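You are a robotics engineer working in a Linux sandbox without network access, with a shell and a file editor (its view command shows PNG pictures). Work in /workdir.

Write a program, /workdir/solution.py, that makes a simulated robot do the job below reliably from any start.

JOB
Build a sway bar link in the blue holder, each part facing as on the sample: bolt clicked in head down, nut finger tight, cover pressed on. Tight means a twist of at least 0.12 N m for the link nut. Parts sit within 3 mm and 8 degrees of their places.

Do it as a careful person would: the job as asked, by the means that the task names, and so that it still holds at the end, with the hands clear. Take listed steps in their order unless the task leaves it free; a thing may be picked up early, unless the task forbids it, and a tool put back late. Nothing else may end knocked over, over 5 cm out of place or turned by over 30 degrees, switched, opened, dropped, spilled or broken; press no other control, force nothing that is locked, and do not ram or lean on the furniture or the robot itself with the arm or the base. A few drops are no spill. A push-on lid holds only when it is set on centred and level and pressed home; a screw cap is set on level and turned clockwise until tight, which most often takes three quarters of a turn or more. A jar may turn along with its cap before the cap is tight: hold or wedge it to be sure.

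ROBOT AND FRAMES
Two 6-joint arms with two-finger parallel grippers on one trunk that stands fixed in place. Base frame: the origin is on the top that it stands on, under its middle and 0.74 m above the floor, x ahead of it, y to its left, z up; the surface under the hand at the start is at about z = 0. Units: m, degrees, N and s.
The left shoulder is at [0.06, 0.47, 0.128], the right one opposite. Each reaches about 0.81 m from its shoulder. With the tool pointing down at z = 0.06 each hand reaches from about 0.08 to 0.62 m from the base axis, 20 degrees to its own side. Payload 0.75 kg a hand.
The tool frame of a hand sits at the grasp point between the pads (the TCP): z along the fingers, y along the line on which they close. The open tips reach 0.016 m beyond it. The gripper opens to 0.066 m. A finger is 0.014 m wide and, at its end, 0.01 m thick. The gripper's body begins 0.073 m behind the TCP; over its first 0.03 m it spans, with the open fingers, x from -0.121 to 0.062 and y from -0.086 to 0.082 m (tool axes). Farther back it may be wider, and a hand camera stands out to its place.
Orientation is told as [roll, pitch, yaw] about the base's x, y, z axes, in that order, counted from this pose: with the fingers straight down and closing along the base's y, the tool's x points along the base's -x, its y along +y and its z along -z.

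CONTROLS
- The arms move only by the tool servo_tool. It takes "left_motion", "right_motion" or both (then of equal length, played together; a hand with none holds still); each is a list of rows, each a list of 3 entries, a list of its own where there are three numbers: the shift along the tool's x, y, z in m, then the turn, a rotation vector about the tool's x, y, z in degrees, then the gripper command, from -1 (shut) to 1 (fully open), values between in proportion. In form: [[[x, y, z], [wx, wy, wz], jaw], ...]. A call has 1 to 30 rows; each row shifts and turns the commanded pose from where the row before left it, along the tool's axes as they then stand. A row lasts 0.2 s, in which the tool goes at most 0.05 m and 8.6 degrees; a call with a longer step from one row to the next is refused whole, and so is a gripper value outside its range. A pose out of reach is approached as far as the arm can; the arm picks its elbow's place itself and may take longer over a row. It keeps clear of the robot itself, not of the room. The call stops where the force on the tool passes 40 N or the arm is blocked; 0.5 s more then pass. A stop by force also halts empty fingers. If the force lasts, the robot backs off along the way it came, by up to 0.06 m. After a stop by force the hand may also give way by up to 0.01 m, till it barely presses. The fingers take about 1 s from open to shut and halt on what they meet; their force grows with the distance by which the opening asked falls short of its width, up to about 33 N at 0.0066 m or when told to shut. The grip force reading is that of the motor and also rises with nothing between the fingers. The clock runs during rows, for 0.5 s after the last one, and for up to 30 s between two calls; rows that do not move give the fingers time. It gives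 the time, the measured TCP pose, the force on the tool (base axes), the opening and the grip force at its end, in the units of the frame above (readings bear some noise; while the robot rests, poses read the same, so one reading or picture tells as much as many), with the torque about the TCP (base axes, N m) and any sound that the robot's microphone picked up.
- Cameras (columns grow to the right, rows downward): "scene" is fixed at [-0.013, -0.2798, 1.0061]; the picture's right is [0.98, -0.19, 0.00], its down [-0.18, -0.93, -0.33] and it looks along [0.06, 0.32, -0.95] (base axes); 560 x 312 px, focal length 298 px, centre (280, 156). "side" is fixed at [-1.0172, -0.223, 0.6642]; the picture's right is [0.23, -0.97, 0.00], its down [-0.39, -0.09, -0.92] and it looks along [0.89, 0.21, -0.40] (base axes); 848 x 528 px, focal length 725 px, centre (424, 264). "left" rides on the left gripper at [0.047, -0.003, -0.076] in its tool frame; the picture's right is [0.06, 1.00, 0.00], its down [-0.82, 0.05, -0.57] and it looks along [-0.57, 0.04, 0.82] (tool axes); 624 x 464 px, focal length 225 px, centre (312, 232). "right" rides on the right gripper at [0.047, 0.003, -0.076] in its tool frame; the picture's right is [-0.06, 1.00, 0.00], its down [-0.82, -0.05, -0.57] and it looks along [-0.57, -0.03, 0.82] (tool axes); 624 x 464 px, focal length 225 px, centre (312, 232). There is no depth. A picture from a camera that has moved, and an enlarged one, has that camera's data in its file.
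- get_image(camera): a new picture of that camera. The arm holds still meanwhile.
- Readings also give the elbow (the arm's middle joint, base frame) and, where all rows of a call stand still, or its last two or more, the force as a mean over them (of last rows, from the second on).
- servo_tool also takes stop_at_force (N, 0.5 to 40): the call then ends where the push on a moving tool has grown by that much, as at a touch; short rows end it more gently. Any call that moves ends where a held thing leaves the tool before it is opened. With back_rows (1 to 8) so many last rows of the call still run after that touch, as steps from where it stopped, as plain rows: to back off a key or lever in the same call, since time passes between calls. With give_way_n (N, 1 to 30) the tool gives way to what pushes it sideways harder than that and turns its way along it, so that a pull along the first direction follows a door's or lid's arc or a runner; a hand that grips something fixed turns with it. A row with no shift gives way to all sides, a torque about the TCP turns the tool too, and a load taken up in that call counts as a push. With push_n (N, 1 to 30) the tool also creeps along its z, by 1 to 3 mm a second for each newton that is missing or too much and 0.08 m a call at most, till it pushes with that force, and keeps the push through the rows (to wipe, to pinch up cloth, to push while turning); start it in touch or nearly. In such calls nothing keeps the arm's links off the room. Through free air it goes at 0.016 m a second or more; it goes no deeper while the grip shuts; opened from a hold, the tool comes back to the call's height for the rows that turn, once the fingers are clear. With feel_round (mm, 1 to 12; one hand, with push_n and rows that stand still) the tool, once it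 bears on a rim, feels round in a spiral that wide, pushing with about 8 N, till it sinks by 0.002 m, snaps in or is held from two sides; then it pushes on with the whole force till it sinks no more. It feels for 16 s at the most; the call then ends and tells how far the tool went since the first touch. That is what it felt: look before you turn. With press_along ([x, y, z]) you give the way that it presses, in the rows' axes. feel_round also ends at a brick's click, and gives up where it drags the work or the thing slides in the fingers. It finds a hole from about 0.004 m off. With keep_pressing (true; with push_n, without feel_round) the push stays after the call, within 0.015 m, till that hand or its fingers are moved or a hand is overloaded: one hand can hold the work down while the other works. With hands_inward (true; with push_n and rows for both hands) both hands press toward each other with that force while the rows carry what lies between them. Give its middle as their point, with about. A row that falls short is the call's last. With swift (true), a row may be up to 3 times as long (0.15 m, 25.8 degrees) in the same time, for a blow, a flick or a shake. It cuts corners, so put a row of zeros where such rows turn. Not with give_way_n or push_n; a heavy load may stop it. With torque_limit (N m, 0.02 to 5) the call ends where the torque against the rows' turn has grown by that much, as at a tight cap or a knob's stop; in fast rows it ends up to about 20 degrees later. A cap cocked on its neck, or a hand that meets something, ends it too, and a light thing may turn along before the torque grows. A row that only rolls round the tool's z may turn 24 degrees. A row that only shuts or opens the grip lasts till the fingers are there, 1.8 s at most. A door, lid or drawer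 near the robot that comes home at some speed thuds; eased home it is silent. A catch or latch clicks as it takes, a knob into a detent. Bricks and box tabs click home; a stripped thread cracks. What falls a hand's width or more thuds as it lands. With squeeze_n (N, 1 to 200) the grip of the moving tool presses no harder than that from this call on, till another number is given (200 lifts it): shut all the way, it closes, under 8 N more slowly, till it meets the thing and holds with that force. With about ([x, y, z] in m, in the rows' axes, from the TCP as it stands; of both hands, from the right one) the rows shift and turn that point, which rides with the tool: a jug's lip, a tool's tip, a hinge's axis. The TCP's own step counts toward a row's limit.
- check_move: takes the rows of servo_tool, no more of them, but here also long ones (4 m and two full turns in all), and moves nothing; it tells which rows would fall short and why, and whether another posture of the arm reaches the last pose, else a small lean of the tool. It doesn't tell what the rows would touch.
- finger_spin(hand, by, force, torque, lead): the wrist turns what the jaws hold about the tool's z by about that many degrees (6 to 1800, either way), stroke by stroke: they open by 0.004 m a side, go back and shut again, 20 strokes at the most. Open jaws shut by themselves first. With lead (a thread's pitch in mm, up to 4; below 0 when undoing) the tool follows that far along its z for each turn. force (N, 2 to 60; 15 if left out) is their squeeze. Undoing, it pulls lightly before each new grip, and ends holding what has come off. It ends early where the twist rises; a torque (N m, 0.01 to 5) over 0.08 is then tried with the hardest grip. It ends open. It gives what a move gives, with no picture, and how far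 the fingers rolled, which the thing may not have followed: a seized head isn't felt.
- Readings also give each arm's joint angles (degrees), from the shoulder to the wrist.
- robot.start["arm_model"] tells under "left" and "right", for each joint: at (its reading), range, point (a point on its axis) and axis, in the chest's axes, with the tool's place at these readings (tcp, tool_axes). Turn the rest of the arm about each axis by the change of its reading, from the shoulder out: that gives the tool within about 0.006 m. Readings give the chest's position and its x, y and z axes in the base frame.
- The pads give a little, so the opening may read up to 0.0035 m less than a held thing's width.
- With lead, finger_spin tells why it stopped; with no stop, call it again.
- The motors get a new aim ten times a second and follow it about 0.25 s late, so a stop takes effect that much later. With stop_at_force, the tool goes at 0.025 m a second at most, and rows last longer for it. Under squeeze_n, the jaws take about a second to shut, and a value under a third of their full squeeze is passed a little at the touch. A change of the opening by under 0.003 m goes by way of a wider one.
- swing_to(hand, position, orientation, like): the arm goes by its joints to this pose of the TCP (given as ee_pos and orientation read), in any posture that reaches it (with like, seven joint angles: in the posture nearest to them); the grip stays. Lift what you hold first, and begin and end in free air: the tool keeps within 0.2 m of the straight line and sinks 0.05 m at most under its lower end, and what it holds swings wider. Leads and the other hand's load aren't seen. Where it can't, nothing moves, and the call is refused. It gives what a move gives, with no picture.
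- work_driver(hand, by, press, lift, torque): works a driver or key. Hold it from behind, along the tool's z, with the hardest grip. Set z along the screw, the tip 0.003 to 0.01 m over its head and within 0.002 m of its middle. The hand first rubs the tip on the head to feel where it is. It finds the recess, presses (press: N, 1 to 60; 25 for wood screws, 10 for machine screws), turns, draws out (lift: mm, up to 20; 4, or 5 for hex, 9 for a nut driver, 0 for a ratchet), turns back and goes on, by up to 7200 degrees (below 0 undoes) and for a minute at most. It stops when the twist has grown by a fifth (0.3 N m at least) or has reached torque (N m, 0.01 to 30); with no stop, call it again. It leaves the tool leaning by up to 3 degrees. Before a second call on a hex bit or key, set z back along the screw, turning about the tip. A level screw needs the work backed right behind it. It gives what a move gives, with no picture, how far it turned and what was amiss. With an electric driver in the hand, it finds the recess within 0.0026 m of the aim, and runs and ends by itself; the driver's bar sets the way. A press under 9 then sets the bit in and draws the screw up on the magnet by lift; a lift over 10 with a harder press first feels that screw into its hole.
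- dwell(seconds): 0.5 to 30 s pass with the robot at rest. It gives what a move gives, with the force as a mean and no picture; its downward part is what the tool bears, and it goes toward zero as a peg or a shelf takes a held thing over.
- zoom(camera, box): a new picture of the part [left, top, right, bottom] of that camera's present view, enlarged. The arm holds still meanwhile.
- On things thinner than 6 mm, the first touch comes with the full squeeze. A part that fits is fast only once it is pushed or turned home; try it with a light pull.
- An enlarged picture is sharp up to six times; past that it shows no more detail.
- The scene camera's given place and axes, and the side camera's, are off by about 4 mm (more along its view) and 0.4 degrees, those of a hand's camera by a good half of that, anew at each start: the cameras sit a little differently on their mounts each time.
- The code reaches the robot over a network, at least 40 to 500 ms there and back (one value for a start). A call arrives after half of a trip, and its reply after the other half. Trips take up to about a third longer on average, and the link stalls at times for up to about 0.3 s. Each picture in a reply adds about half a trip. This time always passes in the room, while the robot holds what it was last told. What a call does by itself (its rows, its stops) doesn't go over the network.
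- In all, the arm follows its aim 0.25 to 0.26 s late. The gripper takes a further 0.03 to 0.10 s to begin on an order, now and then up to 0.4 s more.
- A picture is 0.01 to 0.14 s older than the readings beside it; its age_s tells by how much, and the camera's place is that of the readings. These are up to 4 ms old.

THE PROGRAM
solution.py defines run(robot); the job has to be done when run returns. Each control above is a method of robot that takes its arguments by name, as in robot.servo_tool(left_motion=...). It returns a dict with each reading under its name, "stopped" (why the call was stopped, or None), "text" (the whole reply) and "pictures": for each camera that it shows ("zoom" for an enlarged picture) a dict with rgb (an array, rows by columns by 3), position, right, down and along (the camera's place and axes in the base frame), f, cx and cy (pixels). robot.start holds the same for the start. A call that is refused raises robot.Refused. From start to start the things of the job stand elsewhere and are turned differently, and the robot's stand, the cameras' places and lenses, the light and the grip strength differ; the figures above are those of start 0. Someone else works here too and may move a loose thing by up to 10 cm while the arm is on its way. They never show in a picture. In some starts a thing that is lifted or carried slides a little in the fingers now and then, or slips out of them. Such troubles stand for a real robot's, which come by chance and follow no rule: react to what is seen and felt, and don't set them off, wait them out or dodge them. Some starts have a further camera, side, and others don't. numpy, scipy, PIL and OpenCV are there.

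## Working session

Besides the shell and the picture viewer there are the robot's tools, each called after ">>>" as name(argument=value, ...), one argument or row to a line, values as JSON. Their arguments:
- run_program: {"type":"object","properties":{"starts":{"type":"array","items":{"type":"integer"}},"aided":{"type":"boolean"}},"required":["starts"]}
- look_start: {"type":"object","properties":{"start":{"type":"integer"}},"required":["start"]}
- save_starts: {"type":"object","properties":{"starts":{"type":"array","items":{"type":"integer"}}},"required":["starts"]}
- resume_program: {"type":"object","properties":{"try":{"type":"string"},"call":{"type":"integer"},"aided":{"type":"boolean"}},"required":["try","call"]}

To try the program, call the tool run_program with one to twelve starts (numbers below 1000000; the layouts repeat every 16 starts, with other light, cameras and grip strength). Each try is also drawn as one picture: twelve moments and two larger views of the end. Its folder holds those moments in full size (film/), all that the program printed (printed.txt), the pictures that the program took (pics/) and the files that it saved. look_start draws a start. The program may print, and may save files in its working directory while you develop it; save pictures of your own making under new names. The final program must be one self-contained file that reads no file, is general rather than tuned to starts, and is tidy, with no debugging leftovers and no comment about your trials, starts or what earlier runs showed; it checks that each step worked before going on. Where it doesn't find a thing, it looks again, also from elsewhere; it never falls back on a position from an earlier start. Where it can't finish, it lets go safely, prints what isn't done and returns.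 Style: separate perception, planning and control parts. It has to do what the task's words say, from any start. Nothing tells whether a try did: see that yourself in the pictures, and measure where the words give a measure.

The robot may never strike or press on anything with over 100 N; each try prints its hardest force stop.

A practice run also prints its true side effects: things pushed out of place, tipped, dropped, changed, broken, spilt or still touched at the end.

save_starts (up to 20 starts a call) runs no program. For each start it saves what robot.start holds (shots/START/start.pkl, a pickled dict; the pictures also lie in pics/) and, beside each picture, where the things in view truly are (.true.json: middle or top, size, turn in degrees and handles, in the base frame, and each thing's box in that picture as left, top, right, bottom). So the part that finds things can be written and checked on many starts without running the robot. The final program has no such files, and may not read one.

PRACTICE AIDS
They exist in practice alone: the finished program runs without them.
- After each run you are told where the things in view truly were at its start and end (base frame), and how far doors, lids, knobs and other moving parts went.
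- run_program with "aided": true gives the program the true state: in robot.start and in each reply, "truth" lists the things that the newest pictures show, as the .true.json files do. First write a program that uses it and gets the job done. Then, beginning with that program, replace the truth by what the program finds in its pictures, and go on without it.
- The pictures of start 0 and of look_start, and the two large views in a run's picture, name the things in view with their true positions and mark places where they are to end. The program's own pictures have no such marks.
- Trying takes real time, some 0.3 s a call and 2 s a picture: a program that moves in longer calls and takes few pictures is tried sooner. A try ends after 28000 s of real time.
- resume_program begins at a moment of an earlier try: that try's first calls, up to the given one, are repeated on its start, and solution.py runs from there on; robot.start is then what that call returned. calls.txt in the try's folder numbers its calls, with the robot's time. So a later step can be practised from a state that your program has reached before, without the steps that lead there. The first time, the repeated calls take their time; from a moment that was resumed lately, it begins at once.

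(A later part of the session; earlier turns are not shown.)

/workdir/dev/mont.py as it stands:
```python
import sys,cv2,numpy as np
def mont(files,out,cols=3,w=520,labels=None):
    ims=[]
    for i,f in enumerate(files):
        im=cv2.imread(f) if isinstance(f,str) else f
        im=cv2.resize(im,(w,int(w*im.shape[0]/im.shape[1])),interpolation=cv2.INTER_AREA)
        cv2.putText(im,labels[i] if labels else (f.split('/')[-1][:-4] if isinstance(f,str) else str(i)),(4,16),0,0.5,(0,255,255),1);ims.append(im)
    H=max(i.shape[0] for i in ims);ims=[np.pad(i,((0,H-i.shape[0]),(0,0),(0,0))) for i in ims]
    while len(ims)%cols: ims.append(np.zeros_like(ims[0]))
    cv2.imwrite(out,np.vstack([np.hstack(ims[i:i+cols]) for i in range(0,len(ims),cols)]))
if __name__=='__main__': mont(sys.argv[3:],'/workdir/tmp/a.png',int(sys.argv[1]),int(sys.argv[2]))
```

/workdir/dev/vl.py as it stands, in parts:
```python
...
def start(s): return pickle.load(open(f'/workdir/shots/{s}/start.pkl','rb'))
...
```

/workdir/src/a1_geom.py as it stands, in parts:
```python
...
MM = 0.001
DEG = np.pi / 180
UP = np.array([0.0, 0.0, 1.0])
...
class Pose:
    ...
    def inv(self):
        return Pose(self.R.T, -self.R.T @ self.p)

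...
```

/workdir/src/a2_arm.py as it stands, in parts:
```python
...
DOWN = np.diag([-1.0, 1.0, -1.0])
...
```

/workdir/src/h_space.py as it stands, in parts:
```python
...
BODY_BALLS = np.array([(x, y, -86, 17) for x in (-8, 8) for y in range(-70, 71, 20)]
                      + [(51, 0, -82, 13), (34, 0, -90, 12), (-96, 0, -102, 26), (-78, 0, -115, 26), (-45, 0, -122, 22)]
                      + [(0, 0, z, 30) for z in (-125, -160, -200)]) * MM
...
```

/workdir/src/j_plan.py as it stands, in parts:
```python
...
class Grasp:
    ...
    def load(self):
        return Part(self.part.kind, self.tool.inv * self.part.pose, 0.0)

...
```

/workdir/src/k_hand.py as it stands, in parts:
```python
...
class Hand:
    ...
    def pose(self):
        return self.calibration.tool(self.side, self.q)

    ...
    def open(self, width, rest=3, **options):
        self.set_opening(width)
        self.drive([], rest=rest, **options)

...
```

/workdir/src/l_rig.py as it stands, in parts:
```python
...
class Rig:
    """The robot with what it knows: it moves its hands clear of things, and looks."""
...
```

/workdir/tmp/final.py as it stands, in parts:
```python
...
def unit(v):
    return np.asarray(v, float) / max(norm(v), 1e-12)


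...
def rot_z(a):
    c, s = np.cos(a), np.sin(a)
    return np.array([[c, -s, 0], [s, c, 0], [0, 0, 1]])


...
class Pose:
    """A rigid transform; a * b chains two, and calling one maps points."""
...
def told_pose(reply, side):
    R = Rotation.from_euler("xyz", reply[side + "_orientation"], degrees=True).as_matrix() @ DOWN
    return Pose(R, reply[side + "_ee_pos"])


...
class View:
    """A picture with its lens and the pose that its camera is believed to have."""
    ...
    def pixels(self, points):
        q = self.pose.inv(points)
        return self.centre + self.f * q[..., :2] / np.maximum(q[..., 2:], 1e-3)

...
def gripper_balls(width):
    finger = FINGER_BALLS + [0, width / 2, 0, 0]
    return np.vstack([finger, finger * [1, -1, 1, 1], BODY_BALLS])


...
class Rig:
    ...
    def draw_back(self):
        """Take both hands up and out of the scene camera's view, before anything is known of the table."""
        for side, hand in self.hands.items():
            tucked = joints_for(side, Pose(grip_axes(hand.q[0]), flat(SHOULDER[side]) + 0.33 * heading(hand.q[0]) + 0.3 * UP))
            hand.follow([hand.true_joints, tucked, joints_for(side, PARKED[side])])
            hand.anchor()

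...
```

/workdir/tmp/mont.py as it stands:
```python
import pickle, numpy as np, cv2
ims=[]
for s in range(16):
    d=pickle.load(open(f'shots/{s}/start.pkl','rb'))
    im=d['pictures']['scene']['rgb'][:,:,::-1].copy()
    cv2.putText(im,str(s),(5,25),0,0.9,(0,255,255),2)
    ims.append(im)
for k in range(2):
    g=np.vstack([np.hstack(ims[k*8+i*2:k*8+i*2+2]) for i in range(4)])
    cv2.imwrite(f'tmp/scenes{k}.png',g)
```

```bash
cd /workdir; cat src/n_build.py src/o_job.py
```

```text
# ======================================================================
# Control: building the link
# ======================================================================

STROKE, TWIST_STEP, MOST_TORQUE = 300 * DEG, 17 * DEG, 0.3


class Builder:
    """Puts the parts on the link."""

    def __init__(self, rig):
        self.rig, self.scene, self.eyes, self.planner = rig, rig.scene, rig.eyes, rig.planner
        self.handling, self.tight = Handling(rig), False

    def sight(self, hand, shape, pose, reach):
        """Fit a piece of the link in a picture from a hand's camera."""
        view = self.eyes.at(hand.side, corners(shape, pose), reach + 2 * MM)
        own = [part for part in self.scene.stack if part.kind.shape is (BOLT.shape if shape is BOLT_END else shape)][-1:]
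        hiders = self.rig.hiders(hand, pose.p, own)
        prior = spread((3 * MM, 3 * MM, 1.5 * MM), 1.5 * DEG, 20 * DEG)
        fit = best_of(locate(view, shape, start, prior, reach, hiders) for start in spins(shape, pose))
        note('sight', round(fit.score, 2), fit.count, fit.pose.minus(pose) * np.repeat([1000, 1 / DEG], 3), fit.pose.p * 1000)
        return fit

    def sight_top(self, hand, shape, pose, reach=7 * MM):
        fit = self.sight(hand, shape, pose, reach)
        if fit.score < FOUND or abs(fit.pose.p[2] - pose.p[2]) > 6 * MM:
            raise Stuck("the top of the link is not seen")
        return Pose(rot_z(fit.pose.yaw), fit.pose.p)

    def sight_tip(self, hand, offer):
        """Aim an offer at the top of the link as the hand's own camera sees it."""
        self.rig.come_down(hand, self.planner.tip_lookout(hand, offer, self.eyes.lens(hand.side)))
        self.keep_hold(hand)
        shape, pose = offer.step.target(offer.place)
        offer.place = self.sight_top(hand, shape, pose)((offer.step.entry - pose.p[2]) * UP)

    def sight_pocket(self, hand, offer):
        """Aim an offer at the holder's pocket as the hand's own camera sees it."""
        self.rig.come_down(hand, offer.tool(24 * MM))
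        self.rig.sight_fixture(hand, "holder")
        self.keep_hold(hand)
        holder = self.scene.fixture("holder")
        offer.seat, offer.place = offer.step.seat(holder), holder.p + offer.step.entry * UP

    def depth(self, hand, offer):
        return offer.place[2] - hand.pose(offer.mouth)[2]

    def hover(self, hand, offer, shift=0.0):
        """Hold the load just over its entry, where the shoulder alone will lower it in."""
        for looks in range(4):
            goal = hand.raised(offer.tool().moved(shift), 4 * MM, offer.mouth)
            if norm(goal(offer.mouth) - hand.pose(offer.mouth)) > 6 * MM:
                hand.slide(hand.raised(goal, offer.step.headroom + 3 * MM, offer.mouth))
            if not hand.settle(goal, offer.mouth, (0.65 if looks else 0.4) * MM, (2 if looks else 1.5) * MM) and looks:
                return
            self.keep_hold(hand)

    def keep_hold(self, hand):
        if self.handling.check_load(hand) > 8 * DEG:
            raise Stuck(f"the {hand.load.kind.name} has turned in the fingers")

    def enter(self, hand, offer, is_in, presses):
        """Lower the load until it has gone in; where it bears on the rim, lift it and try again."""
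        for shift in search_spiral(offer.place - offer.tool()(HAND_CAMERA[hand.side])):
            self.hover(hand, offer, shift)
            hand.sink(6 * MM - self.depth(hand, offer), offer.mouth)
            note('sunk', (hand.pose(offer.mouth) - offer.place) * 1000)
            for press in presses:
                if self.depth(hand, offer) > 2 * MM and not is_in():
                    hand.sink(press * MM, offer.mouth)
                    note('pressed', press, (hand.pose(offer.mouth) - offer.place) * 1000, hand.force)
            if is_in():
                return
            hand.sink(-4 * MM - self.depth(hand, offer), offer.mouth)
            self.keep_hold(hand)
        raise Stuck(f"the {offer.step.kind.name} does not go in")

    def hand_over(self, hand, step):
        """From here on the load belongs to the link."""
        pose = hand.pose * hand.load.pose if step.kind is NUT else step.seat(self.scene.fixture("holder"))
        self.scene.stack.append(Part(step.kind, pose, 0.0))
        hand.load = None

    def release(self, hand, offer, height):
        self.hand_over(hand, offer.step)
        hand.relax()
        self.handling.let_go(hand)
        hand.slide(offer.tool(height))

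    def click_in(self, hand, offer, presses):
        heard = len(self.rig.link.sounds)
        self.enter(hand, offer, lambda: self.rig.link.latched(heard), presses)

    def seat_bolt(self, hand, offer):
        self.sight_pocket(hand, offer)
        self.click_in(hand, offer, (7, 10, 13))
        self.release(hand, offer, 55 * MM)

    def thread_on(self, hand, offer):
        self.sight_tip(hand, offer)
        deepest = self.planner.deepest(hand, offer)
        self.enter(hand, offer, lambda: self.depth(hand, offer) > 7 * MM, (6, 7))
        self.keep_hold(hand)
        while deepest - self.depth(hand, offer) > 4 * MM:
            depth = self.depth(hand, offer)
            hand.slide(offer.tool(-min(deepest, depth + 25 * MM)), free=False)
            note('down', (hand.pose(offer.mouth) - offer.place) * 1000)
            if self.depth(hand, offer) < depth + 2 * MM:
                break
        self.release(hand, offer, 8 * MM)

    def start_nut(self, hand, offer):
        self.sight_tip(hand, offer)
        self.enter(hand, offer, lambda: self.depth(hand, offer) > 1.6 * MM, ())
        self.hand_over(hand, offer.step)
        self.run_down(hand)

    def stroke(self, hand, nut):
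        """Turn the gripped nut for as far as the wrist goes; returns whether it resisted before that.

        A tight nut stops the wrist by its torque or, if the grip is too weak for that, forces the pads apart."""
        held, narrowest, resists = hand.pose.inv * nut.pose, hand.width, False
        hand.sink(THREAD_PITCH + 1.3 * MM, held.p)
        while hand.aim[5] < STROKE / 2 and not resists:
            resists = hand.twist(TWIST_STEP, MOST_TORQUE) or hand.width > narrowest + 1 * MM
            narrowest = min(narrowest, hand.width)
            note('   twist %.0f %.2f %.1f %.1f' % (hand.q[5] / DEG, hand.torque[2], hand.width * 1000, hand.pose.p[2] * 1000))
        note('stroke', resists, hand.q[5] / DEG, ((hand.pose * held).p - nut.pose.p) * 1000, (hand.pose * held).p * 1000, hand.torque, hand.width)
        nut.pose = hand.pose * held
        return resists

    def reach_over(self, shape, pose):
        """Bring an empty hand over a piece at the top of the link; returns it, and where its camera sees the piece."""
        side, tool = self.planner.over_link(BOLT_TOP + 16 * MM)
        hand = self.rig.hands[side]
        hand.set_opening(NUT.width + 11 * MM)
        self.rig.come_down(hand, tool)
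        pose = self.sight_top(hand, shape, pose)
        hand.settle(tool.moved(flat(pose.p - tool.p)), TIP_Z * UP)
        return hand, pose

    def grip_nut(self, hand, nut):
        """With the open fingers around the nut, wind the wrist back and shut them on two of its flats."""
        grasp = nut_grasp(nut.pose, waist_toward(hand.side, nut.pose.p) + STROKE / 2 - 20 * DEG)
        hand.roll(hand.read_joints(grasp)[5])
        nut.pose = self.sight_top(hand, NUT.shape, Pose(rot_z(nut.pose.yaw), nut.pose.p), 3 * MM)
        hand.settle(nut_grasp(nut.pose, Pose(grasp.R @ DOWN).yaw), TIP_Z * UP, 0.5 * MM, 0.8 * MM)
        hand.open(0, rest=3)
        note('gripped', round(hand.width * 1000, 1), hand.q[5] / DEG)
        if abs(hand.width - NUT.width) > 2.5 * MM:
            raise Stuck("the fingers do not get hold of the nut")

    def run_down(self, hand):
        """Turn the nut that the fingers grip, stroke by stroke, until it is tight on its seat."""
        nut = self.scene.stack[-1]
        for _ in range(14):
            stopped = self.stroke(hand, nut)
            self.tight = stopped and nut.pose.p[2] < NUT_HEIGHT + 4 * MM
            hand.relax()
            hand.open(NUT.width + 11 * MM)
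            if self.tight:
                return hand.rise(self.planner.way_out(hand))
            self.grip_nut(hand, nut)
        raise Stuck("the nut does not get tight")

    def resume_nut(self):
        nut = self.scene.stack[-1]
        hand, nut.pose = self.reach_over(NUT.shape, Pose(None, nut.pose.p))
        hand.slide(nut_grasp(nut.pose, Pose(hand.pose.R @ DOWN).yaw))
        self.grip_nut(hand, nut)
        self.run_down(hand)

    def press_cover(self, hand, offer):
        self.sight_tip(hand, offer)
        self.click_in(hand, offer, (6, 9, 13, 18))
        hand.sink(6 * MM, offer.mouth)
        self.release(hand, offer, 14 * MM)

    def push_home(self, step):
        """Press on a mounted part with the fingertips; on a ring, they straddle the bolt."""
        seat = step.seat(self.scene.fixture("holder"))
        hand, _ = self.reach_over(*((COVER.shape, seat) if step.kind is COVER else (BOLT_END, bolt_end(seat.p))))
        hand.open({BOLT: 0, COVER: 10 * MM}.get(step.kind, 14 * MM))
        start = hand.pose
        room = start(TIP_Z * UP)[2] - max(step.height + step.kind.half, BOLT_TOP - 0.05)
        for depth in np.arange(room, 0, -10 * MM)[::-1]:
            hand.slide(start.moved(-depth * UP), free=False)
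            if hand.pose.p[2] > start.p[2] - depth + 5 * MM:
                break
        hand.sink(10 * MM, TIP_Z * UP)
        hand.slide(start, free=False)

    def back_off(self, hand, step):
        """Free a hand from where a step broke off; a ring that is on the bolt, or a part lost over it, stays there."""
        if hand.load and hand.load.kind is step.kind:
            place = hand.pose(hand.load.pose.p) - self.scene.fixture("holder").p
            threaded = step.kind not in (BOLT, NUT, COVER) and place[2] + step.mouth < BOLT_TOP - 7 * MM
            if norm(flat(place)) < 20 * MM and (threaded or not hand.holds):
                self.hand_over(hand, step)
        if not hand.holds:
            self.handling.let_go(hand)
        hand.rise(self.planner.way_out(hand))

    def mount(self, step):
        hand, offer = self.handling.fetch(step)
        note('OFFER', hand.side, 'cost %.1f' % offer.cost, joints_for(hand.side, offer.tool()) / DEG)
        checkpoint(self.rig, 'held ' + step.kind.name)  #D
        {BOLT: self.seat_bolt, NUT: self.start_nut, COVER: self.press_cover}.get(step.kind, self.thread_on)(hand, offer)


# ======================================================================
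# Control: the job
# ======================================================================

class Job:
    """Works through the steps, checks each, and gets over what goes wrong on the way."""

    def __init__(self, robot):
        self.rig = Rig(robot)
        self.scene, self.builder = self.rig.scene, Builder(self.rig)
        self.done, self.heard = 0, 0

    @property
    def step(self):
        return STEPS[min(self.done, len(STEPS) - 1)]

    def seen_on_link(self, step):
        """The pose in which a step's part is seen on the link, from one of a few sides, if it is."""
        seat = step.seat(self.scene.fixture("holder"))
        shape, pose = (BOLT_END, bolt_end(seat.p)) if step.kind is BOLT else (step.kind.shape, seat)
        for turn in np.array([0, 60, -60]) * DEG:
            hand = self.rig.look_at(pose.p, 25 * DEG, 0.1, turn)
            for rise in np.array([0, 5, 10] if step.kind in (NUT, COVER) else [0]) * MM:
                fit = self.builder.sight(hand, shape, pose.moved(rise * UP), 6 * MM)
                if fit.score > 0.4:
                    return seat.moved(fit.pose.p - pose.p)
        return None

    def is_seated(self, step):
        pose = self.seen_on_link(step)
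        return pose is not None and abs(pose.p[2] - step.seat(self.scene.fixture("holder")).p[2]) < 4 * MM

    def trace(self, step):
        """Find out whether a step's part, which no hand holds, is on the link or on the table."""
        stack = self.scene.stack
        if len(stack) > self.done:
            pose = self.seen_on_link(step)
            stack[-1].unseen = pose is None
            if pose is not None:
                stack[-1].pose = pose
                return
        self.rig.survey()
        if not self.scene.lacks(step.kind):
            del stack[self.done:]
            self.builder.tight &= step.kind is not NUT

    def work(self, failures):
        """Do the present step, or what is left of it, and check it."""
        step = self.step
        if failures:
            self.recover(failures)
        if len(self.scene.stack) == self.done:
            self.builder.mount(step)
        elif step.kind is NUT and not self.builder.tight:
            self.builder.resume_nut()
        elif step.kind is not NUT and not self.is_seated(step):
            self.builder.push_home(step)
        if not self.is_seated(step):
            raise Stuck(f"the {step.kind.name} is not seen in its place")
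        self.scene.stack[-1].unseen = False
        catch, since = (step, self.heard) if step.kind is COVER else (STEPS[0], 0)
        if not self.rig.link.latched(since):
            self.builder.push_home(catch)
            if not self.rig.link.latched(since):
                raise Stuck(f"the {catch.kind.name} does not click in")

    def free_hands(self):
        for hand in self.rig.hands.values():
            if hand.adrift or not hand.parked:
                self.builder.back_off(hand, self.step)

    def recover(self, failures):
        """Look again for what was lost; a part that keeps failing is set down, to be grasped anew."""
        hand = self.rig.loaded_hand()
        if hand is None:
            self.trace(self.step)
        elif failures % 3 == 0 and self.step.kind is not BOLT:
            self.builder.handling.set_down(hand, self.step)

    def persist(self, action, tries):
        """Try an action, which is told how often it has failed, until it works."""
        for failures in range(tries):
            try:
                if failures:
                    self.free_hands()
                return action(failures)
            except Stuck as trouble:
                note('TROUBLE', trouble)
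                if failures == tries - 1:
                    raise
                print(f"Trying again: {trouble}.")

    def prepare(self, failures):
        if failures and self.rig.loaded_hand() is None:
            self.rig.survey()
        for part in self.scene.waiting(SPACER):
            self.builder.handling.examine(part)
        self.builder.handling.make_room()

    def build(self):
        self.rig.draw_back()
        self.persist(lambda failures: self.rig.get_bearings(), 3)
        checkpoint(self, 'bearings')  #D
        self.persist(self.prepare, 8)
        while self.done < len(STEPS):
            checkpoint(self, 'step %d' % self.done)  #D
            self.persist(self.work, 10)
            self.done, self.heard = self.done + 1, len(self.rig.link.sounds)

    def withdraw(self):
        """Set down whatever is still held, and take the hands away from the work."""
        with suppress(Stuck):
            self.free_hands()
        for hand in self.rig.hands.values():
            with suppress(Stuck):
                if hand.load:
                    self.builder.handling.set_down(hand, self.step)
            with suppress(Stuck):
                self.rig.park(hand)


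def main(robot):
    job = Job(robot)
    try:
        job.build()
        print("The link is built: bolt clicked in, nut tight, cover pressed on.")
    except Stuck as trouble:
        print(f"Stopped, because {trouble}. Not done:", ", ".join(step.kind.name for step in STEPS[job.done:]))
    job.withdraw()
```

```bash
cd /workdir/dev; cat mk.sh y5.py y7.py xlib.py vl.py; cat ../src/f_eyes.py; grep -n "def grip_axes" -A8 ../src/*.py; cat ../src/a2_arm.py
```

```text
#!/bin/bash
cd /workdir/dev; (echo "import os;os.environ['OPENBLAS_NUM_THREADS']='1'"; cat ../src/*.py xlib.py $@) > ../solution.py; python3 -m pyflakes ../solution.py 2>/dev/null | grep -v 'imported but' ; python3 -c "import ast;ast.parse(open('../solution.py').read())"
quiet()
quiet()
_check=Handling.check_load;_take=Handling.take;_work=Job.work
ARMED=[];RNG=None;DROPS={5,8,9,10,11}
def take(self,grasp):
    self.fresh=True;_take(self,grasp)
def check_load(self,hand):
    if getattr(self,'fresh',False) and ARMED and hand.load.kind is ARMED[0] and hand.holds:
        ARMED.pop(0);d=RNG.uniform(2,25)*MM*heading(RNG.uniform(0,7))+RNG.uniform(0,30)*MM*UP
        try:
            if RNG.uniform()<0.5: hand.slide(hand.pose.moved(d))
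            else:
                far=RNG.uniform(0.2,0.6)*flat(self.scene.fixture('holder').p-hand.pose.p)+RNG.uniform(0.02,0.08)*UP
                self.rig.travel(hand,hand.pose.moved(far))
        except Stuck: pass
        note('DROPPING',hand.load.kind.name,hand.pose.p*1000);hand.open(hand.width+8*MM);hand.open(0)
    self.fresh=False
    return _check(self,hand)
def work(self,failures):
    global RNG
    if RNG is None: RNG=np.random.default_rng(int(self.rig.link.start['pictures']['scene']['f']*1e3))
    if self.done in DROPS and not failures: ARMED[:]=[self.step.kind]
    return _work(self,failures)
Handling.take=take;Handling.check_load=check_load;Job.work=work


import time,pickle,os,sys,traceback,io
np.set_printoptions(precision=2,suppress=True,linewidth=200)
class Log:
    def __init__(s,robot): s.r=robot;s.L=[];s.start=robot.start;s.Refused=robot.Refused;s.n=0;s.tag=None;s.truth=robot.start.get('truth');s.clock=0
    def __getattr__(s,n):
        def f(**k):
            t=time.time();s.n+=1
            try: r=getattr(s.r,n)(**k)
            except s.Refused as e: note('REFUSED',n,e);raise
            e={kk:v for kk,v in r.items() if kk!='pictures'}
            e['cams']={c:{kk:v for kk,v in p.items() if kk!='rgb'} for c,p in r.get('pictures',{}).items()}
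            for c,p in r.get('pictures',{}).items(): cv2.imwrite('im_%04d.png'%s.n,p['rgb'][:,:,::-1])
            if r.get('truth'): s.truth=r['truth']
            s.clock=r.get('clock',s.clock)
            s.L.append(dict(n=s.n,fn=n,args=k,r=e,wall=time.time()-t,t0=t,tag=s.tag))
            return r
        return f
    def save(s): pickle.dump(s.L,open('log.pkl','wb'))
LOG=None
def note(*a):
    with open('notes.txt','a') as f: print('[%d]'%(LOG.n if LOG else 0),*a,file=f)
def _named(): return {k:v for k,v in globals().items() if isinstance(v,(Kind,Shape,type)) and (not isinstance(v,type) or v.__module__==__name__)}
class _P(pickle.Pickler):
    def persistent_id(s,o):
        if o is LOG: return 'LOG'
        if isinstance(o,(Kind,Shape,type)):
            for k,v in _named().items():
                if v is o: return k
class _U(pickle.Unpickler):
    def persistent_load(s,k): return globals()[k]
def checkpoint(obj,tag=''):
    def slim(v): v.blurred={}
    for v in getattr(obj,'rig',obj).eyes.lenses.values(): slim(v)
    with open('ck_%04d.pkl'%LOG.n,'wb') as f: _P(f).dump(obj)
    note('CHECKPOINT',tag,'t=%.0f'%LOG.clock);LOG.save()
def restore(run,n):
    if LOG: LOG.n=n
    return _U(open('/workdir/runs/%s/ck_%04d.pkl'%(run,n),'rb')).load()
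def run(robot):
    global LOG
    LOG=L=Log(robot);pickle.dump(robot.start,open('start.pkl','wb'))
    try: main(L)
    except Exception: note(traceback.format_exc());print(traceback.format_exc()[-500:])
    finally: L.save()
def tr(name,near=None):
    return [(t['centre'],t.get('tilt'),t.get('foot_top_z'),t['yaw']) for t in LOG.truth or [] if name in t['name'] and (near is None or norm(flat(np.array(t['centre'])-near))<0.03)]
def refoot(rig,foot):
    c=rig.calibration;c.footing={'left':np.zeros(3),'right':np.r_[foot,0]*MM}
    c.told_mount['right'].p[:2]=(0.047,0.0029)
    for s in c.sightings:
        if s.source=='right': s.q=joints_for('right',s.told*c.told_mount['right'].inv)
    c.solve();c.solve();h=rig.hands['right']
    h.q=joints_for('right',tool_at('right',h.q).moved(c.footing['right']));h.aim=joints_for('right',tool_at('right',h.aim).moved(c.footing['right']))
    for p,st in zip(rig.scene.stack,STEPS): p.pose=st.seat(rig.scene.fixture('holder'))
    rig.scene.expect_pegged_parts()
def quiet():
    global note
    old=note
    def note(*a):
        if a[0] not in ('   nudge',): old(*a)
def brief(r): return ' | '.join(l for l in r['text'].splitlines() if not re.match(r'(left|right)_|chest|clock|(left|right) joints',l))[:700]
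import pickle,glob,sys,json,time
import os
for _f in sorted(os.listdir('/workdir/src')):
    if _f.endswith('.py'): exec(compile(open('/workdir/src/'+_f).read(),_f,'exec'))
from mont import mont
np.set_printoptions(precision=2,suppress=True,linewidth=200)
_L={}
def log(run):
    if run not in _L: _L[run]={e['n']:e for e in pickle.load(open(f'/workdir/runs/{run}/log.pkl','rb'))}
    return _L[run]
def view(run,n):
    c=dict(list(log(run)[n]['r']['cams'].values())[0]);c['rgb']=cv2.imread(f'/workdir/runs/{run}/im_{n:04d}.png')[:,:,::-1]
    return View(c,log(run)[n]['args']['camera'])
def draw(v,items,k=2,crop=True,hiders=()):
    im=cv2.resize(v.rgb[:,:,::-1],None,fx=k,fy=k,interpolation=cv2.INTER_CUBIC);U=[]
    for sh,po in items:
        P,uv,n=visible_edges(v,sh,po,hiders);U.append(uv)
        for u in uv: cv2.circle(im,tuple(int(round((x*k-0.5)*16)) for x in u),14,(0,255,0),-1,cv2.LINE_AA,4)
    if crop and len(np.vstack(U)):
        U=np.vstack(U)*k;c=(U.min(0)+U.max(0))/2;r=max((U.max(0)-U.min(0)).max()*0.58,30)
        im=cv2.getRectSubPix(im,(int(2*r),int(2*r)),tuple(map(float,c)))
    return im
def shapefit(make,x0,obs,free,prior=None,sc=(5,3,2,1.5,1.2,1.2)):
    """obs: list of [view,pose]; make(dict)->Shape"""
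    x=dict(x0)
    for s in sc:
        sh=make(x);Js=[];n=len(free);rows=[]
        for i,o in enumerate(obs):
            v,po=o[:2];P,uv,nr=visible_edges(v,sh,po,spacing=3);f,w=find_edges(v,uv,nr,s)
            J=np.zeros((len(P),n+6*len(obs)));J[:,n+6*i:n+6*i+6]=edge_jacobian(v,P,nr,po.p)
            for j,k in enumerate(free):
                y=dict(x);y[k]+=0.02;P2,uv2,n2=visible_edges(v,make(y),po,spacing=3)
                from scipy.spatial import cKDTree
                d,ix=cKDTree(np.c_[P2,n2*0.002]).query(np.c_[P,nr*0.002])
                dd=((uv2[ix]-uv)*(nr+n2[ix])/2).sum(1)/0.02;dd[d>0.0006]=0;dd[np.abs(dd)>2*v.f/v.pose.inv(po.p)[2]*MM]=0;J[:,j]=dd
            rows.append((J,f,w))
        J,f,w=(np.concatenate(z) for z in zip(*rows));st=np.zeros(J.shape[1])
        pr=np.diag(np.r_[np.ones(n)*3,np.tile([1e3,1e3,1e3,100,100,100],len(obs))])
        for _ in range(8):
            W=w/(1+((f-J@st)/(0.6*s))**2)**2;H=J.T@(J*W[:,None])+pr;st=np.linalg.solve(H,J.T@(W*f))
        for j,k in enumerate(free): x[k]+=st[j]
        for i,o in enumerate(obs): o[1]=o[1].nudged(st[n+6*i:n+6*i+6])
    sd=np.sqrt(np.diag(np.linalg.inv(H)))[:n]
    print({k:(round(float(x[k]),2),round(float(s),2)) for k,s in zip(free,sd)},'score',np.mean(w*np.exp(-0.5*(f-J@st)**2)))
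    return x
def heat(v,po,rmax,z0,z1,st=0.1,rmin=3):
    a=np.linspace(0,2*np.pi,90,endpoint=False);rs=np.arange(rmin,rmax,st);zs=np.arange(z0,z1,st)
    b=cv2.GaussianBlur(v.tone,(0,0),0.8);gx,gy=(cv2.Sobel(b,cv2.CV_32F,*d)/8 for d in ((1,0),(0,1)));g=np.sqrt((gx**2+gy**2).sum(2));g=(g/(g+0.3)).astype(np.float32)
    H=[]
    for z in zs:
        P=np.stack([rs[:,None]*np.cos(a),rs[:,None]*np.sin(a),np.full((len(rs),len(a)),z)],-1)*MM
        uv=(v.pixels(po(P))-0.5).astype(np.float32);H.append(cv2.remap(g,uv[...,0],uv[...,1],cv2.INTER_LINEAR).mean(1))
    H=np.array(H);pk=np.argwhere(H==cv2.dilate(H,np.ones((9,7))));pk=pk[np.argsort(-H[pk[:,0],pk[:,1]])][:10]
    return H,[(round(float(rs[j]),2),round(float(zs[i]),2),round(float(H[i,j]),2)) for i,j in pk]
def pv(run,n):
    c=json.load(open(f'/workdir/runs/{run}/pics/{n}.json'));c['rgb']=cv2.imread(f'/workdir/runs/{run}/pics/{n}.png')[:,:,::-1];return View(c)
def truth(s):
    T={}
    for f in glob.glob(f'/workdir/shots/{s%16}/pics/*.true.json'):
        for t in json.load(open(f))['things']: T[(t['name'],tuple(t['centre']))]=t
    return list(T.values())

def start(s): return pickle.load(open(f'/workdir/shots/{s}/start.pkl','rb'))
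def tboards(s):
    o={}
    for t in truth(s):
        if t['name']=='bolt board': o['bolt board']=Pose(rot_z(t['yaw']*DEG),t['centre'][:2]+[0])
        if t['name']=='link nut':
            R=rot_z((t['yaw']+180)*DEG);o['nut board']=Pose(R,flat(t['centre'])-R@np.array([-0.03,0.065,0]))
    return o
def mosaic(run):
    c=pickle.load(open(f'/workdir/runs/{run}/mosaic.pkl','rb'));c['rgb']=cv2.imread(f'/workdir/runs/{run}/mosaic.png')[:,:,::-1];v=View(c,'scene');v.blind=v.rgb.max(2)==0;return v
def note(*a): print(*a)
_src=open('/workdir/dev/xlib.py').read()
exec(_src[_src.index('def _named'):_src.index('def checkpoint')]);LOG=None
def restore(run,n): return _U(open('/workdir/runs/%s/ck_%04d.pkl'%(run,n),'rb')).load()
def first_ck(run): return restore(run,int(sorted(glob.glob(f'/workdir/runs/{run}/ck_*'))[0][-8:-4]))
def remosaic(run,rig,n0=None,points=None,detail=0.75*MM):
    L=log(run)
    if n0 is None: n0=min(n for n,e in L.items() if e['fn']=='get_image')
    it=iter(range(n0,9999));cam=L[n0]['args']['camera']
    def link(control,**k):
        n=next(it);key,c=list(L[n]['r']['cams'].items())[0];c=dict(c);c['rgb']=cv2.imread(f'/workdir/runs/{run}/im_{n:04d}.png')[:,:,::-1];return {'pictures':{key:c}}
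    rig.eyes.link=link
    if cam in SIDES: rig.hands[cam].width=0.066
    keep=rig.calibration.mounts['scene'].value.copy()
    if cam=='scene' and n0<15: rig.calibration.mounts['scene'].value[:]=0
    v=rig.eyes.mosaic(cam,WORK_AREA if points is None else points,detail);rig.calibration.mounts['scene'].value[:]=keep
    return rig.calibration.adopt(v)
def mos(s):
    c=pickle.load(open(f'/workdir/tmp/mos/{s}.pkl','rb'));R,p=c['told']
    v=View(dict(rgb=c['rgb'],f=c['f'],cx=c['c'][0],cy=c['c'][1],position=p,right=R[:,0],down=R[:,1],along=R[:,2]),'scene');v.blind=c['blind'].copy();return v
def allmos(): return sorted(int(x[:-4]) for x in os.listdir('/workdir/tmp/mos'))
def fresh_scene(): return Scene(Calibration(start(0)))
def upgrade(rig):
    S=rig.scene
    if S.sample is not None and not isinstance(S.sample,Pose): S.sample=Pose(None,S.sample)
    return rig
def ck(run,tag):
    import re
    n=[int(re.match(r'\[(\d+)',l).group(1)) for l in open(f'/workdir/runs/{run}/notes.txt') if 'CHECKPOINT '+tag+' ' in l][0]
    o=restore(run,n);return upgrade(getattr(o,'rig',o))


# ======================================================================
# Perception: taking pictures
# ======================================================================

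def corners(shape, pose):
    return pose(np.array(np.meshgrid(*zip(shape.low, shape.high))).reshape(3, -1).T)


class Eyes:
    """Takes pictures and gives them their cameras' true poses."""

    def __init__(self, link, calibration, hands):
        self.link, self.calibration, self.hands = link, calibration, hands
        self.lenses = {name: View(link.start["pictures"][name], name) for name in (*SIDES, "scene")}

    def lens(self, camera):
        """The camera's whole view as it is placed now, for telling what it would show."""
        view = self.lenses[camera]
        view.q = self.hands[camera].q if camera in SIDES else None
        view.pose = self.calibration.camera(view)
        return self.masked(view)

    def masked(self, view):
        if view.source in SIDES:
            tool, mask = self.calibration.tool(view.source, view.q), np.zeros(view.blind.shape, np.uint8)
            for finger in fingers(self.hands[view.source].width).solids:
                outline = view.pixels(tool([a + share * (b - a) for a, b in finger.lines[:4] for share in (0.1, 1)]))
                cv2.fillConvexPoly(mask, cv2.convexHull(outline.astype(np.int32)), 1)
            view.blind = cv2.dilate(mask, np.ones((5, 5))) > 0
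        return view

    def taken(self, picture, camera):
        """The view of a new picture, which also tells where its arm has come to rest."""
        view = self.calibration.adopt(View(picture, camera))
        if camera in SIDES:
            self.hands[camera].q = view.q
        return self.masked(view)

    def whole(self, camera):
        return self.taken(self.link("get_image", camera=camera)["pictures"][camera], camera)

    def enlarged(self, camera, box):
        return self.taken(self.link("zoom", camera=camera, box=[int(round(x)) for x in box])["pictures"]["zoom"], camera)

    def at(self, camera, points, margin):
        """An enlarged picture that holds the points, with a margin (m) around them."""
        lens = self.lens(camera)
        uv = np.clip(lens.pixels(points), 0, lens.size)
        extent = np.ptp(uv, axis=0) + 2 * margin / lens.pixel_size(np.mean(points, axis=0))
        half = np.clip((extent / lens.size).max(), 1 / 6, 1) * lens.size / 2
        middle = np.clip((uv.min(0) + uv.max(0)) / 2, half, lens.size - half)
        return self.enlarged(camera, np.r_[middle - half, middle + half])

    def mosaic(self, camera, points, detail):
        """Enlarged pictures, joined to one that holds the points at so many m a pixel."""
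        lens = self.whole(camera)
        gain = float(np.clip(lens.pixel_size(np.mean(points, axis=0)) / detail, 1, 6))
        uv = np.clip(lens.pixels(points), 0, lens.size)
        low, high, tile = np.floor(uv.min(0)), np.ceil(uv.max(0)), np.round(lens.size / gain)
        wanted = np.zeros(lens.size[::-1], np.uint8)
        cv2.fillConvexPoly(wanted, cv2.convexHull(uv.astype(np.int32)), 1)
        canvas = np.zeros((*np.round((high - low) * gain).astype(int)[::-1], 3), np.uint8)
        filled, centre = np.zeros(canvas.shape[:2], bool), (lens.centre - low) * gain
        for top in np.arange(low[1], high[1] - 2, tile[1] - 1):
            used = np.flatnonzero(wanted[int(top):int(top + tile[1])].any(0))
            for left in np.arange(used[0], used[-1] - 2, tile[0] - 1):
                corner = np.minimum((left, top), lens.size - tile)
                view = self.enlarged(camera, np.r_[corner, corner + tile])
                scale = lens.f * gain / view.f
                warp = np.c_[np.eye(2) * scale, centre - 0.5 - scale * (view.centre - 0.5)]
                covered = cv2.warpAffine(np.ones(view.blind.shape, np.float32), warp, canvas.shape[1::-1]) > 0.99
                (u0, v0), (u1, v1) = corner.astype(int), (corner + tile).astype(int)
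                exposure = lens.rgb[v0:v1, u0:u1].mean((0, 1)) / np.maximum(view.rgb.mean((0, 1)), 1)
                even = np.clip(view.rgb * exposure, 0, 255).astype(np.uint8)
                canvas[covered] = cv2.warpAffine(even, warp, canvas.shape[1::-1])[covered]
                filled |= covered
        told = lens.told
        view = View(dict(rgb=canvas, f=lens.f * gain, cx=centre[0], cy=centre[1], position=told.p,
                         right=told.R[:, 0], down=told.R[:, 1], along=told.R[:, 2]), camera)
        self.masked(self.calibration.adopt(view)).blind |= ~filled
        return view
../src/a2_arm.py:52:def grip_axes(yaw, pitch=0.0):
../src/a2_arm.py-53-    """Tool axes that point down, turned by yaw; with pitch the wrist leans to the hand camera's side."""
../src/a2_arm.py-54-    return rot_z(yaw) @ rot_y(-pitch) @ DOWN
../src/a2_arm.py-55-
../src/a2_arm.py-56-
../src/a2_arm.py-57-def joint_slope(side, q, point):
../src/a2_arm.py-58-    """How a point of the tool moves for a turn of each joint."""
../src/a2_arm.py-59-    here = tool_at(side, q)(point)
../src/a2_arm.py-60-    return np.transpose([(tool_at(side, q + step)(point) - here) / 1e-6 for step in np.eye(6) * 1e-6])


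# ======================================================================
# Geometry: the arms' joints
# ======================================================================

SIDES = ("left", "right")
SHOULDER = {"left": np.array([0.06, 0.47, 0.128]), "right": np.array([0.06, -0.47, 0.128])}
HAND_CAMERA = {"left": (0.047, -0.003, -0.076), "right": (0.047, 0.003, -0.076)}
UPPER_ARM, UPPER_ARM_BEND = np.hypot(0.3, 0.05955), np.arctan2(0.05955, 0.3)
FOREARM, HAND_LENGTH = 0.3, 0.1997
JOINT_LOW = np.array([-175, -104, 2, -175, -105, -175]) * DEG
JOINT_HIGH = np.array([175, 70, 178, 175, 126, 175]) * DEG
FULL_WIDTH = 0.066
DOWN = np.diag([-1.0, 1.0, -1.0])


def elbow_at(side, q):
    return SHOULDER[side] + rot_z(q[0]) @ rot_y(q[1] + UPPER_ARM_BEND)[:, 2] * UPPER_ARM


def wrist_radius(q):
    """How far the wrist is from the waist's axis."""
    return UPPER_ARM * np.sin(q[1] + UPPER_ARM_BEND) + FOREARM * np.sin(q[1] + q[2])


def tool_at(side, q):
    forearm = rot_z(q[0]) @ rot_y(q[1] + q[2])
    R = forearm @ rot_z(q[3]) @ rot_y(q[4]) @ rot_z(q[5])
    return Pose(R, elbow_at(side, q) + forearm[:, 2] * FOREARM + R[:, 2] * HAND_LENGTH)


def joints_for(side, pose):
    """The joint angles, elbow up and wrist bent down, that put the tool at a pose; None beyond reach."""
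    wrist = pose.p - pose.axis * HAND_LENGTH - SHOULDER[side]
    waist, out = np.arctan2(wrist[1], wrist[0]), np.hypot(wrist[0], wrist[1])
    cosine = (wrist @ wrist - UPPER_ARM ** 2 - FOREARM ** 2) / (2 * UPPER_ARM * FOREARM)
    if abs(cosine) > 1:
        return None
    bend = np.arccos(cosine)
    lean = np.arctan2(out, wrist[2]) - np.arctan2(FOREARM * np.sin(bend), UPPER_ARM + FOREARM * cosine)
    M = (rot_z(waist) @ rot_y(lean + bend)).T @ pose.R
    return np.array([waist, lean - UPPER_ARM_BEND, bend + UPPER_ARM_BEND, np.arctan2(M[1, 2], M[0, 2]),
                     np.arccos(np.clip(M[2, 2], -1, 1)), np.arctan2(M[2, 1], -M[2, 0])])


def told_pose(reply, side):
    R = Rotation.from_euler("xyz", reply[side + "_orientation"], degrees=True).as_matrix() @ DOWN
    return Pose(R, reply[side + "_ee_pos"])


def grip_axes(yaw, pitch=0.0):
    """Tool axes that point down, turned by yaw; with pitch the wrist leans to the hand camera's side."""
    return rot_z(yaw) @ rot_y(-pitch) @ DOWN


def joint_slope(side, q, point):
    """How a point of the tool moves for a turn of each joint."""
    here = tool_at(side, q)(point)
    return np.transpose([(tool_at(side, q + step)(point) - here) / 1e-6 for step in np.eye(6) * 1e-6])
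```

```bash
cd /workdir/dev; cat > y8.py <<'EOF'
def main(robot):
    rig=Rig(robot);rig.draw_back();hand=rig.hands['left'];cam=robot.start['pictures']['scene']
    out=[]
    for roll in (0,90,-90,170):
        p=np.array([0.12,-0.08,0.42]);way=unit(np.array([0.1,-1,-0.25]))
        x=unit(np.cross(np.cross(way,UP),way));R=np.column_stack([x,np.cross(way,x),way])@rot_z(roll*DEG)
        ang=Rotation.from_matrix(R@DOWN).as_euler('xyz',degrees=True)
        r=robot.swing_to(hand='left',position=p.tolist(),orientation=ang.tolist())
        T=told_pose(r,'left')
        for c in ('scene','side'):
            if c not in robot.start['pictures']: continue
            v=View(robot.start['pictures'][c],c)
            uv=v.pixels(T(np.array([(x,y,z) for x in(-.1,.1) for y in (-.1,.1) for z in (0.02,-0.28)])))
            lo,hi=np.clip(uv.min(0),0,v.size),np.clip(uv.max(0),0,v.size)
            z=robot.zoom(camera=c,box=[int(a) for a in np.r_[lo,hi]])
            out.append((roll,c,T.R,T.p,z['pictures']['zoom'],r['left_joint angles']))
    pickle.dump(out,open('out.pkl','wb'))
EOF
./mk.sh y8.py
```

```text
(no output)
```

>>> run_program(
  starts=[0],
)

```text
start 0: the program ran to its end; ended at 29 s after 16 calls; force stops 0; side effects: none; picture: runs/052_start0/film.png
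truly, at the start (base frame, m): dished washer middle [0.058, 0.124, 0.023], turned -73.0 degrees; red bushing middle [-0.071, 0.221, 0.014], turned -158.0 degrees; red bushing middle [0.008, -0.259, 0.029], turned -66.0 degrees; dished washer middle [0.153, -0.267, 0.018], turned -66.0 degrees; black spacer middle [0.097, -0.028, 0.036], turned 175.0 degrees; dished washer middle [0.068, -0.233, 0.023], turned -66.0 degrees; red bushing middle [0.056, -0.181, 0.01], turned 121.0 degrees; red bushing middle [0.12, 0.143, 0.029], turned -73.0 degrees; dished washer middle [-0.023, 0.167, 0.018], turned -73.0 degrees; long link bolt middle [0.101, 0.205, 0.091], turned -73.0 degrees; link nut middle [0.034, -0.319, 0.023], turned -66.0 degrees; yellow nut cover middle [0.074, -0.344, 0.018], turned -62.0 degrees; sample link middle [0.29, -0.14, 0.094], turned -90.0 degrees; sample sign middle [0.29, -0.265, 0.023], turned -90.0 degrees; bolt board middle [0.048, 0.158, 0.017], turned -73.0 degrees; washer fluid jug middle [0.49, -0.52, 0.135], turned -82.0 degrees
truly, at the end (base frame, m): dished washer middle [0.058, 0.124, 0.023], turned -73.0 degrees; red bushing middle [-0.071, 0.221, 0.014], turned -158.0 degrees; red bushing middle [0.008, -0.259, 0.029], turned -66.0 degrees; dished washer middle [0.153, -0.267, 0.018], turned -66.0 degrees; black spacer middle [0.097, -0.028, 0.036], turned 175.0 degrees; dished washer middle [0.068, -0.233, 0.023], turned -66.0 degrees; red bushing middle [0.056, -0.181, 0.01], turned 121.0 degrees; red bushing middle [0.12, 0.143, 0.029], turned -73.0 degrees; dished washer middle [-0.023, 0.167, 0.018], turned -73.0 degrees; long link bolt middle [0.101, 0.205, 0.091], turned -73.0 degrees; link nut middle [0.034,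 -0.319, 0.023], turned -66.0 degrees; yellow nut cover middle [0.074, -0.344, 0.018], turned -62.0 degrees; washer fluid jug middle [0.49, -0.52, 0.135], turned -82.0 degrees; sample sign middle [0.29, -0.265, 0.023], turned -90.0 degrees; nut board middle [0.082, -0.265, 0.013], turned -66.0 degrees; sample link middle [0.29, -0.14, 0.094], turned -90.0 degrees
```

```bash
cd /workdir/dev; cat > t10.py <<'EOF'
from vl import *
out=pickle.load(open('/workdir/runs/052_start0/out.pkl','rb'));fs=[]
for roll,c,R,p,pic,q in out:
    v=View(pic,c);T=Pose(R,p);e=T.inv(v.pose.p)-np.array([0,0,-0.12]);print(roll,c,unit(e),pic['rgb'].shape,q)
    ax=0 if abs(e[1])>abs(e[0]) else 1
    # rectify onto the tool plane through the axis
    a=np.arange(-140,140,0.4);z=np.arange(-290,30,0.4);A,Z=np.meshgrid(a,z);P=np.zeros(A.shape+(3,));P[...,ax]=A;P[...,2]=Z
    uv=(v.pixels(T(P*MM))-0.5).astype(np.float32);im=cv2.remap(np.ascontiguousarray(v.rgb[:,:,::-1]),uv[...,0],uv[...,1],cv2.INTER_CUBIC)
    im=(255*(im/255.)**0.55).astype(np.uint8)
    for k in range(-120,141,40): cv2.line(im,(int((k+140)/.4),0),(int((k+140)/.4),800),(0,255,255),1);cv2.putText(im,str(k),(int((k+140)/.4)+2,12),0,0.45,(0,0,255),1)
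    for k in range(-280,30,40): cv2.line(im,(0,int((k+290)/.4)),(700,int((k+290)/.4)),(0,255,255),1);cv2.putText(im,str(k),(2,int((k+290)/.4)-2),0,0.45,(0,0,255),1)
    for b in gripper_balls(0.066)[-len(BODY_BALLS):]/MM: cv2.circle(im,(int((b[ax]+140)/.4),int((b[2]+290)/.4)),int(b[3]/.4),(0,200,0),1)
    cv2.putText(im,'%s %d axis %s'%(c,roll,'xy'[ax]),(400,780),0,0.7,(255,0,0),2)
    f='/workdir/tmp/g_%s_%d.png'%(c,roll);cv2.imwrite(f,im);fs.append(f)
EOF
python3 t10.py; python3 mont.py 2 700 ../tmp/g_scene_0.png ../tmp/g_scene_90.png ../tmp/g_scene_-90.png ../tmp/g_scene_170.png
```

```text
0 scene [0.95 0.23 0.21] (312, 560, 3) [82.9, 0.6, 0.0, 82.6, 4.2, 22.1, 175.5]
0 side [0.22 0.97 0.07] (528, 848, 3) [82.9, 0.6, 0.0, 82.6, 4.2, 22.1, 175.5]
90 scene [ 0.24 -0.95  0.22] (312, 560, 3) [83.4, 0.8, 0.0, 82.4, 2.5, 21.9, 87.8]
90 side [ 0.98 -0.21  0.07] (528, 848, 3) [83.4, 0.8, 0.0, 82.4, 2.5, 21.9, 87.8]
-90 scene [-0.24  0.95  0.22] (312, 560, 3) [83.5, 0.8, 0.0, 82.2, 1.7, 22.1, -91.5]
-90 side [-0.98  0.21  0.07] (528, 848, 3) [83.5, 0.8, 0.0, 82.2, 1.7, 22.1, -91.5]
170 scene [-0.9  -0.38  0.22] (312, 560, 3) [83.5, 0.9, 0.0, 82.2, 2.7, 22.0, 6.8]
170 side [-0.05 -1.    0.07] (528, 848, 3) [83.5, 0.9, 0.0, 82.2, 2.7, 22.0, 6.8]
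```

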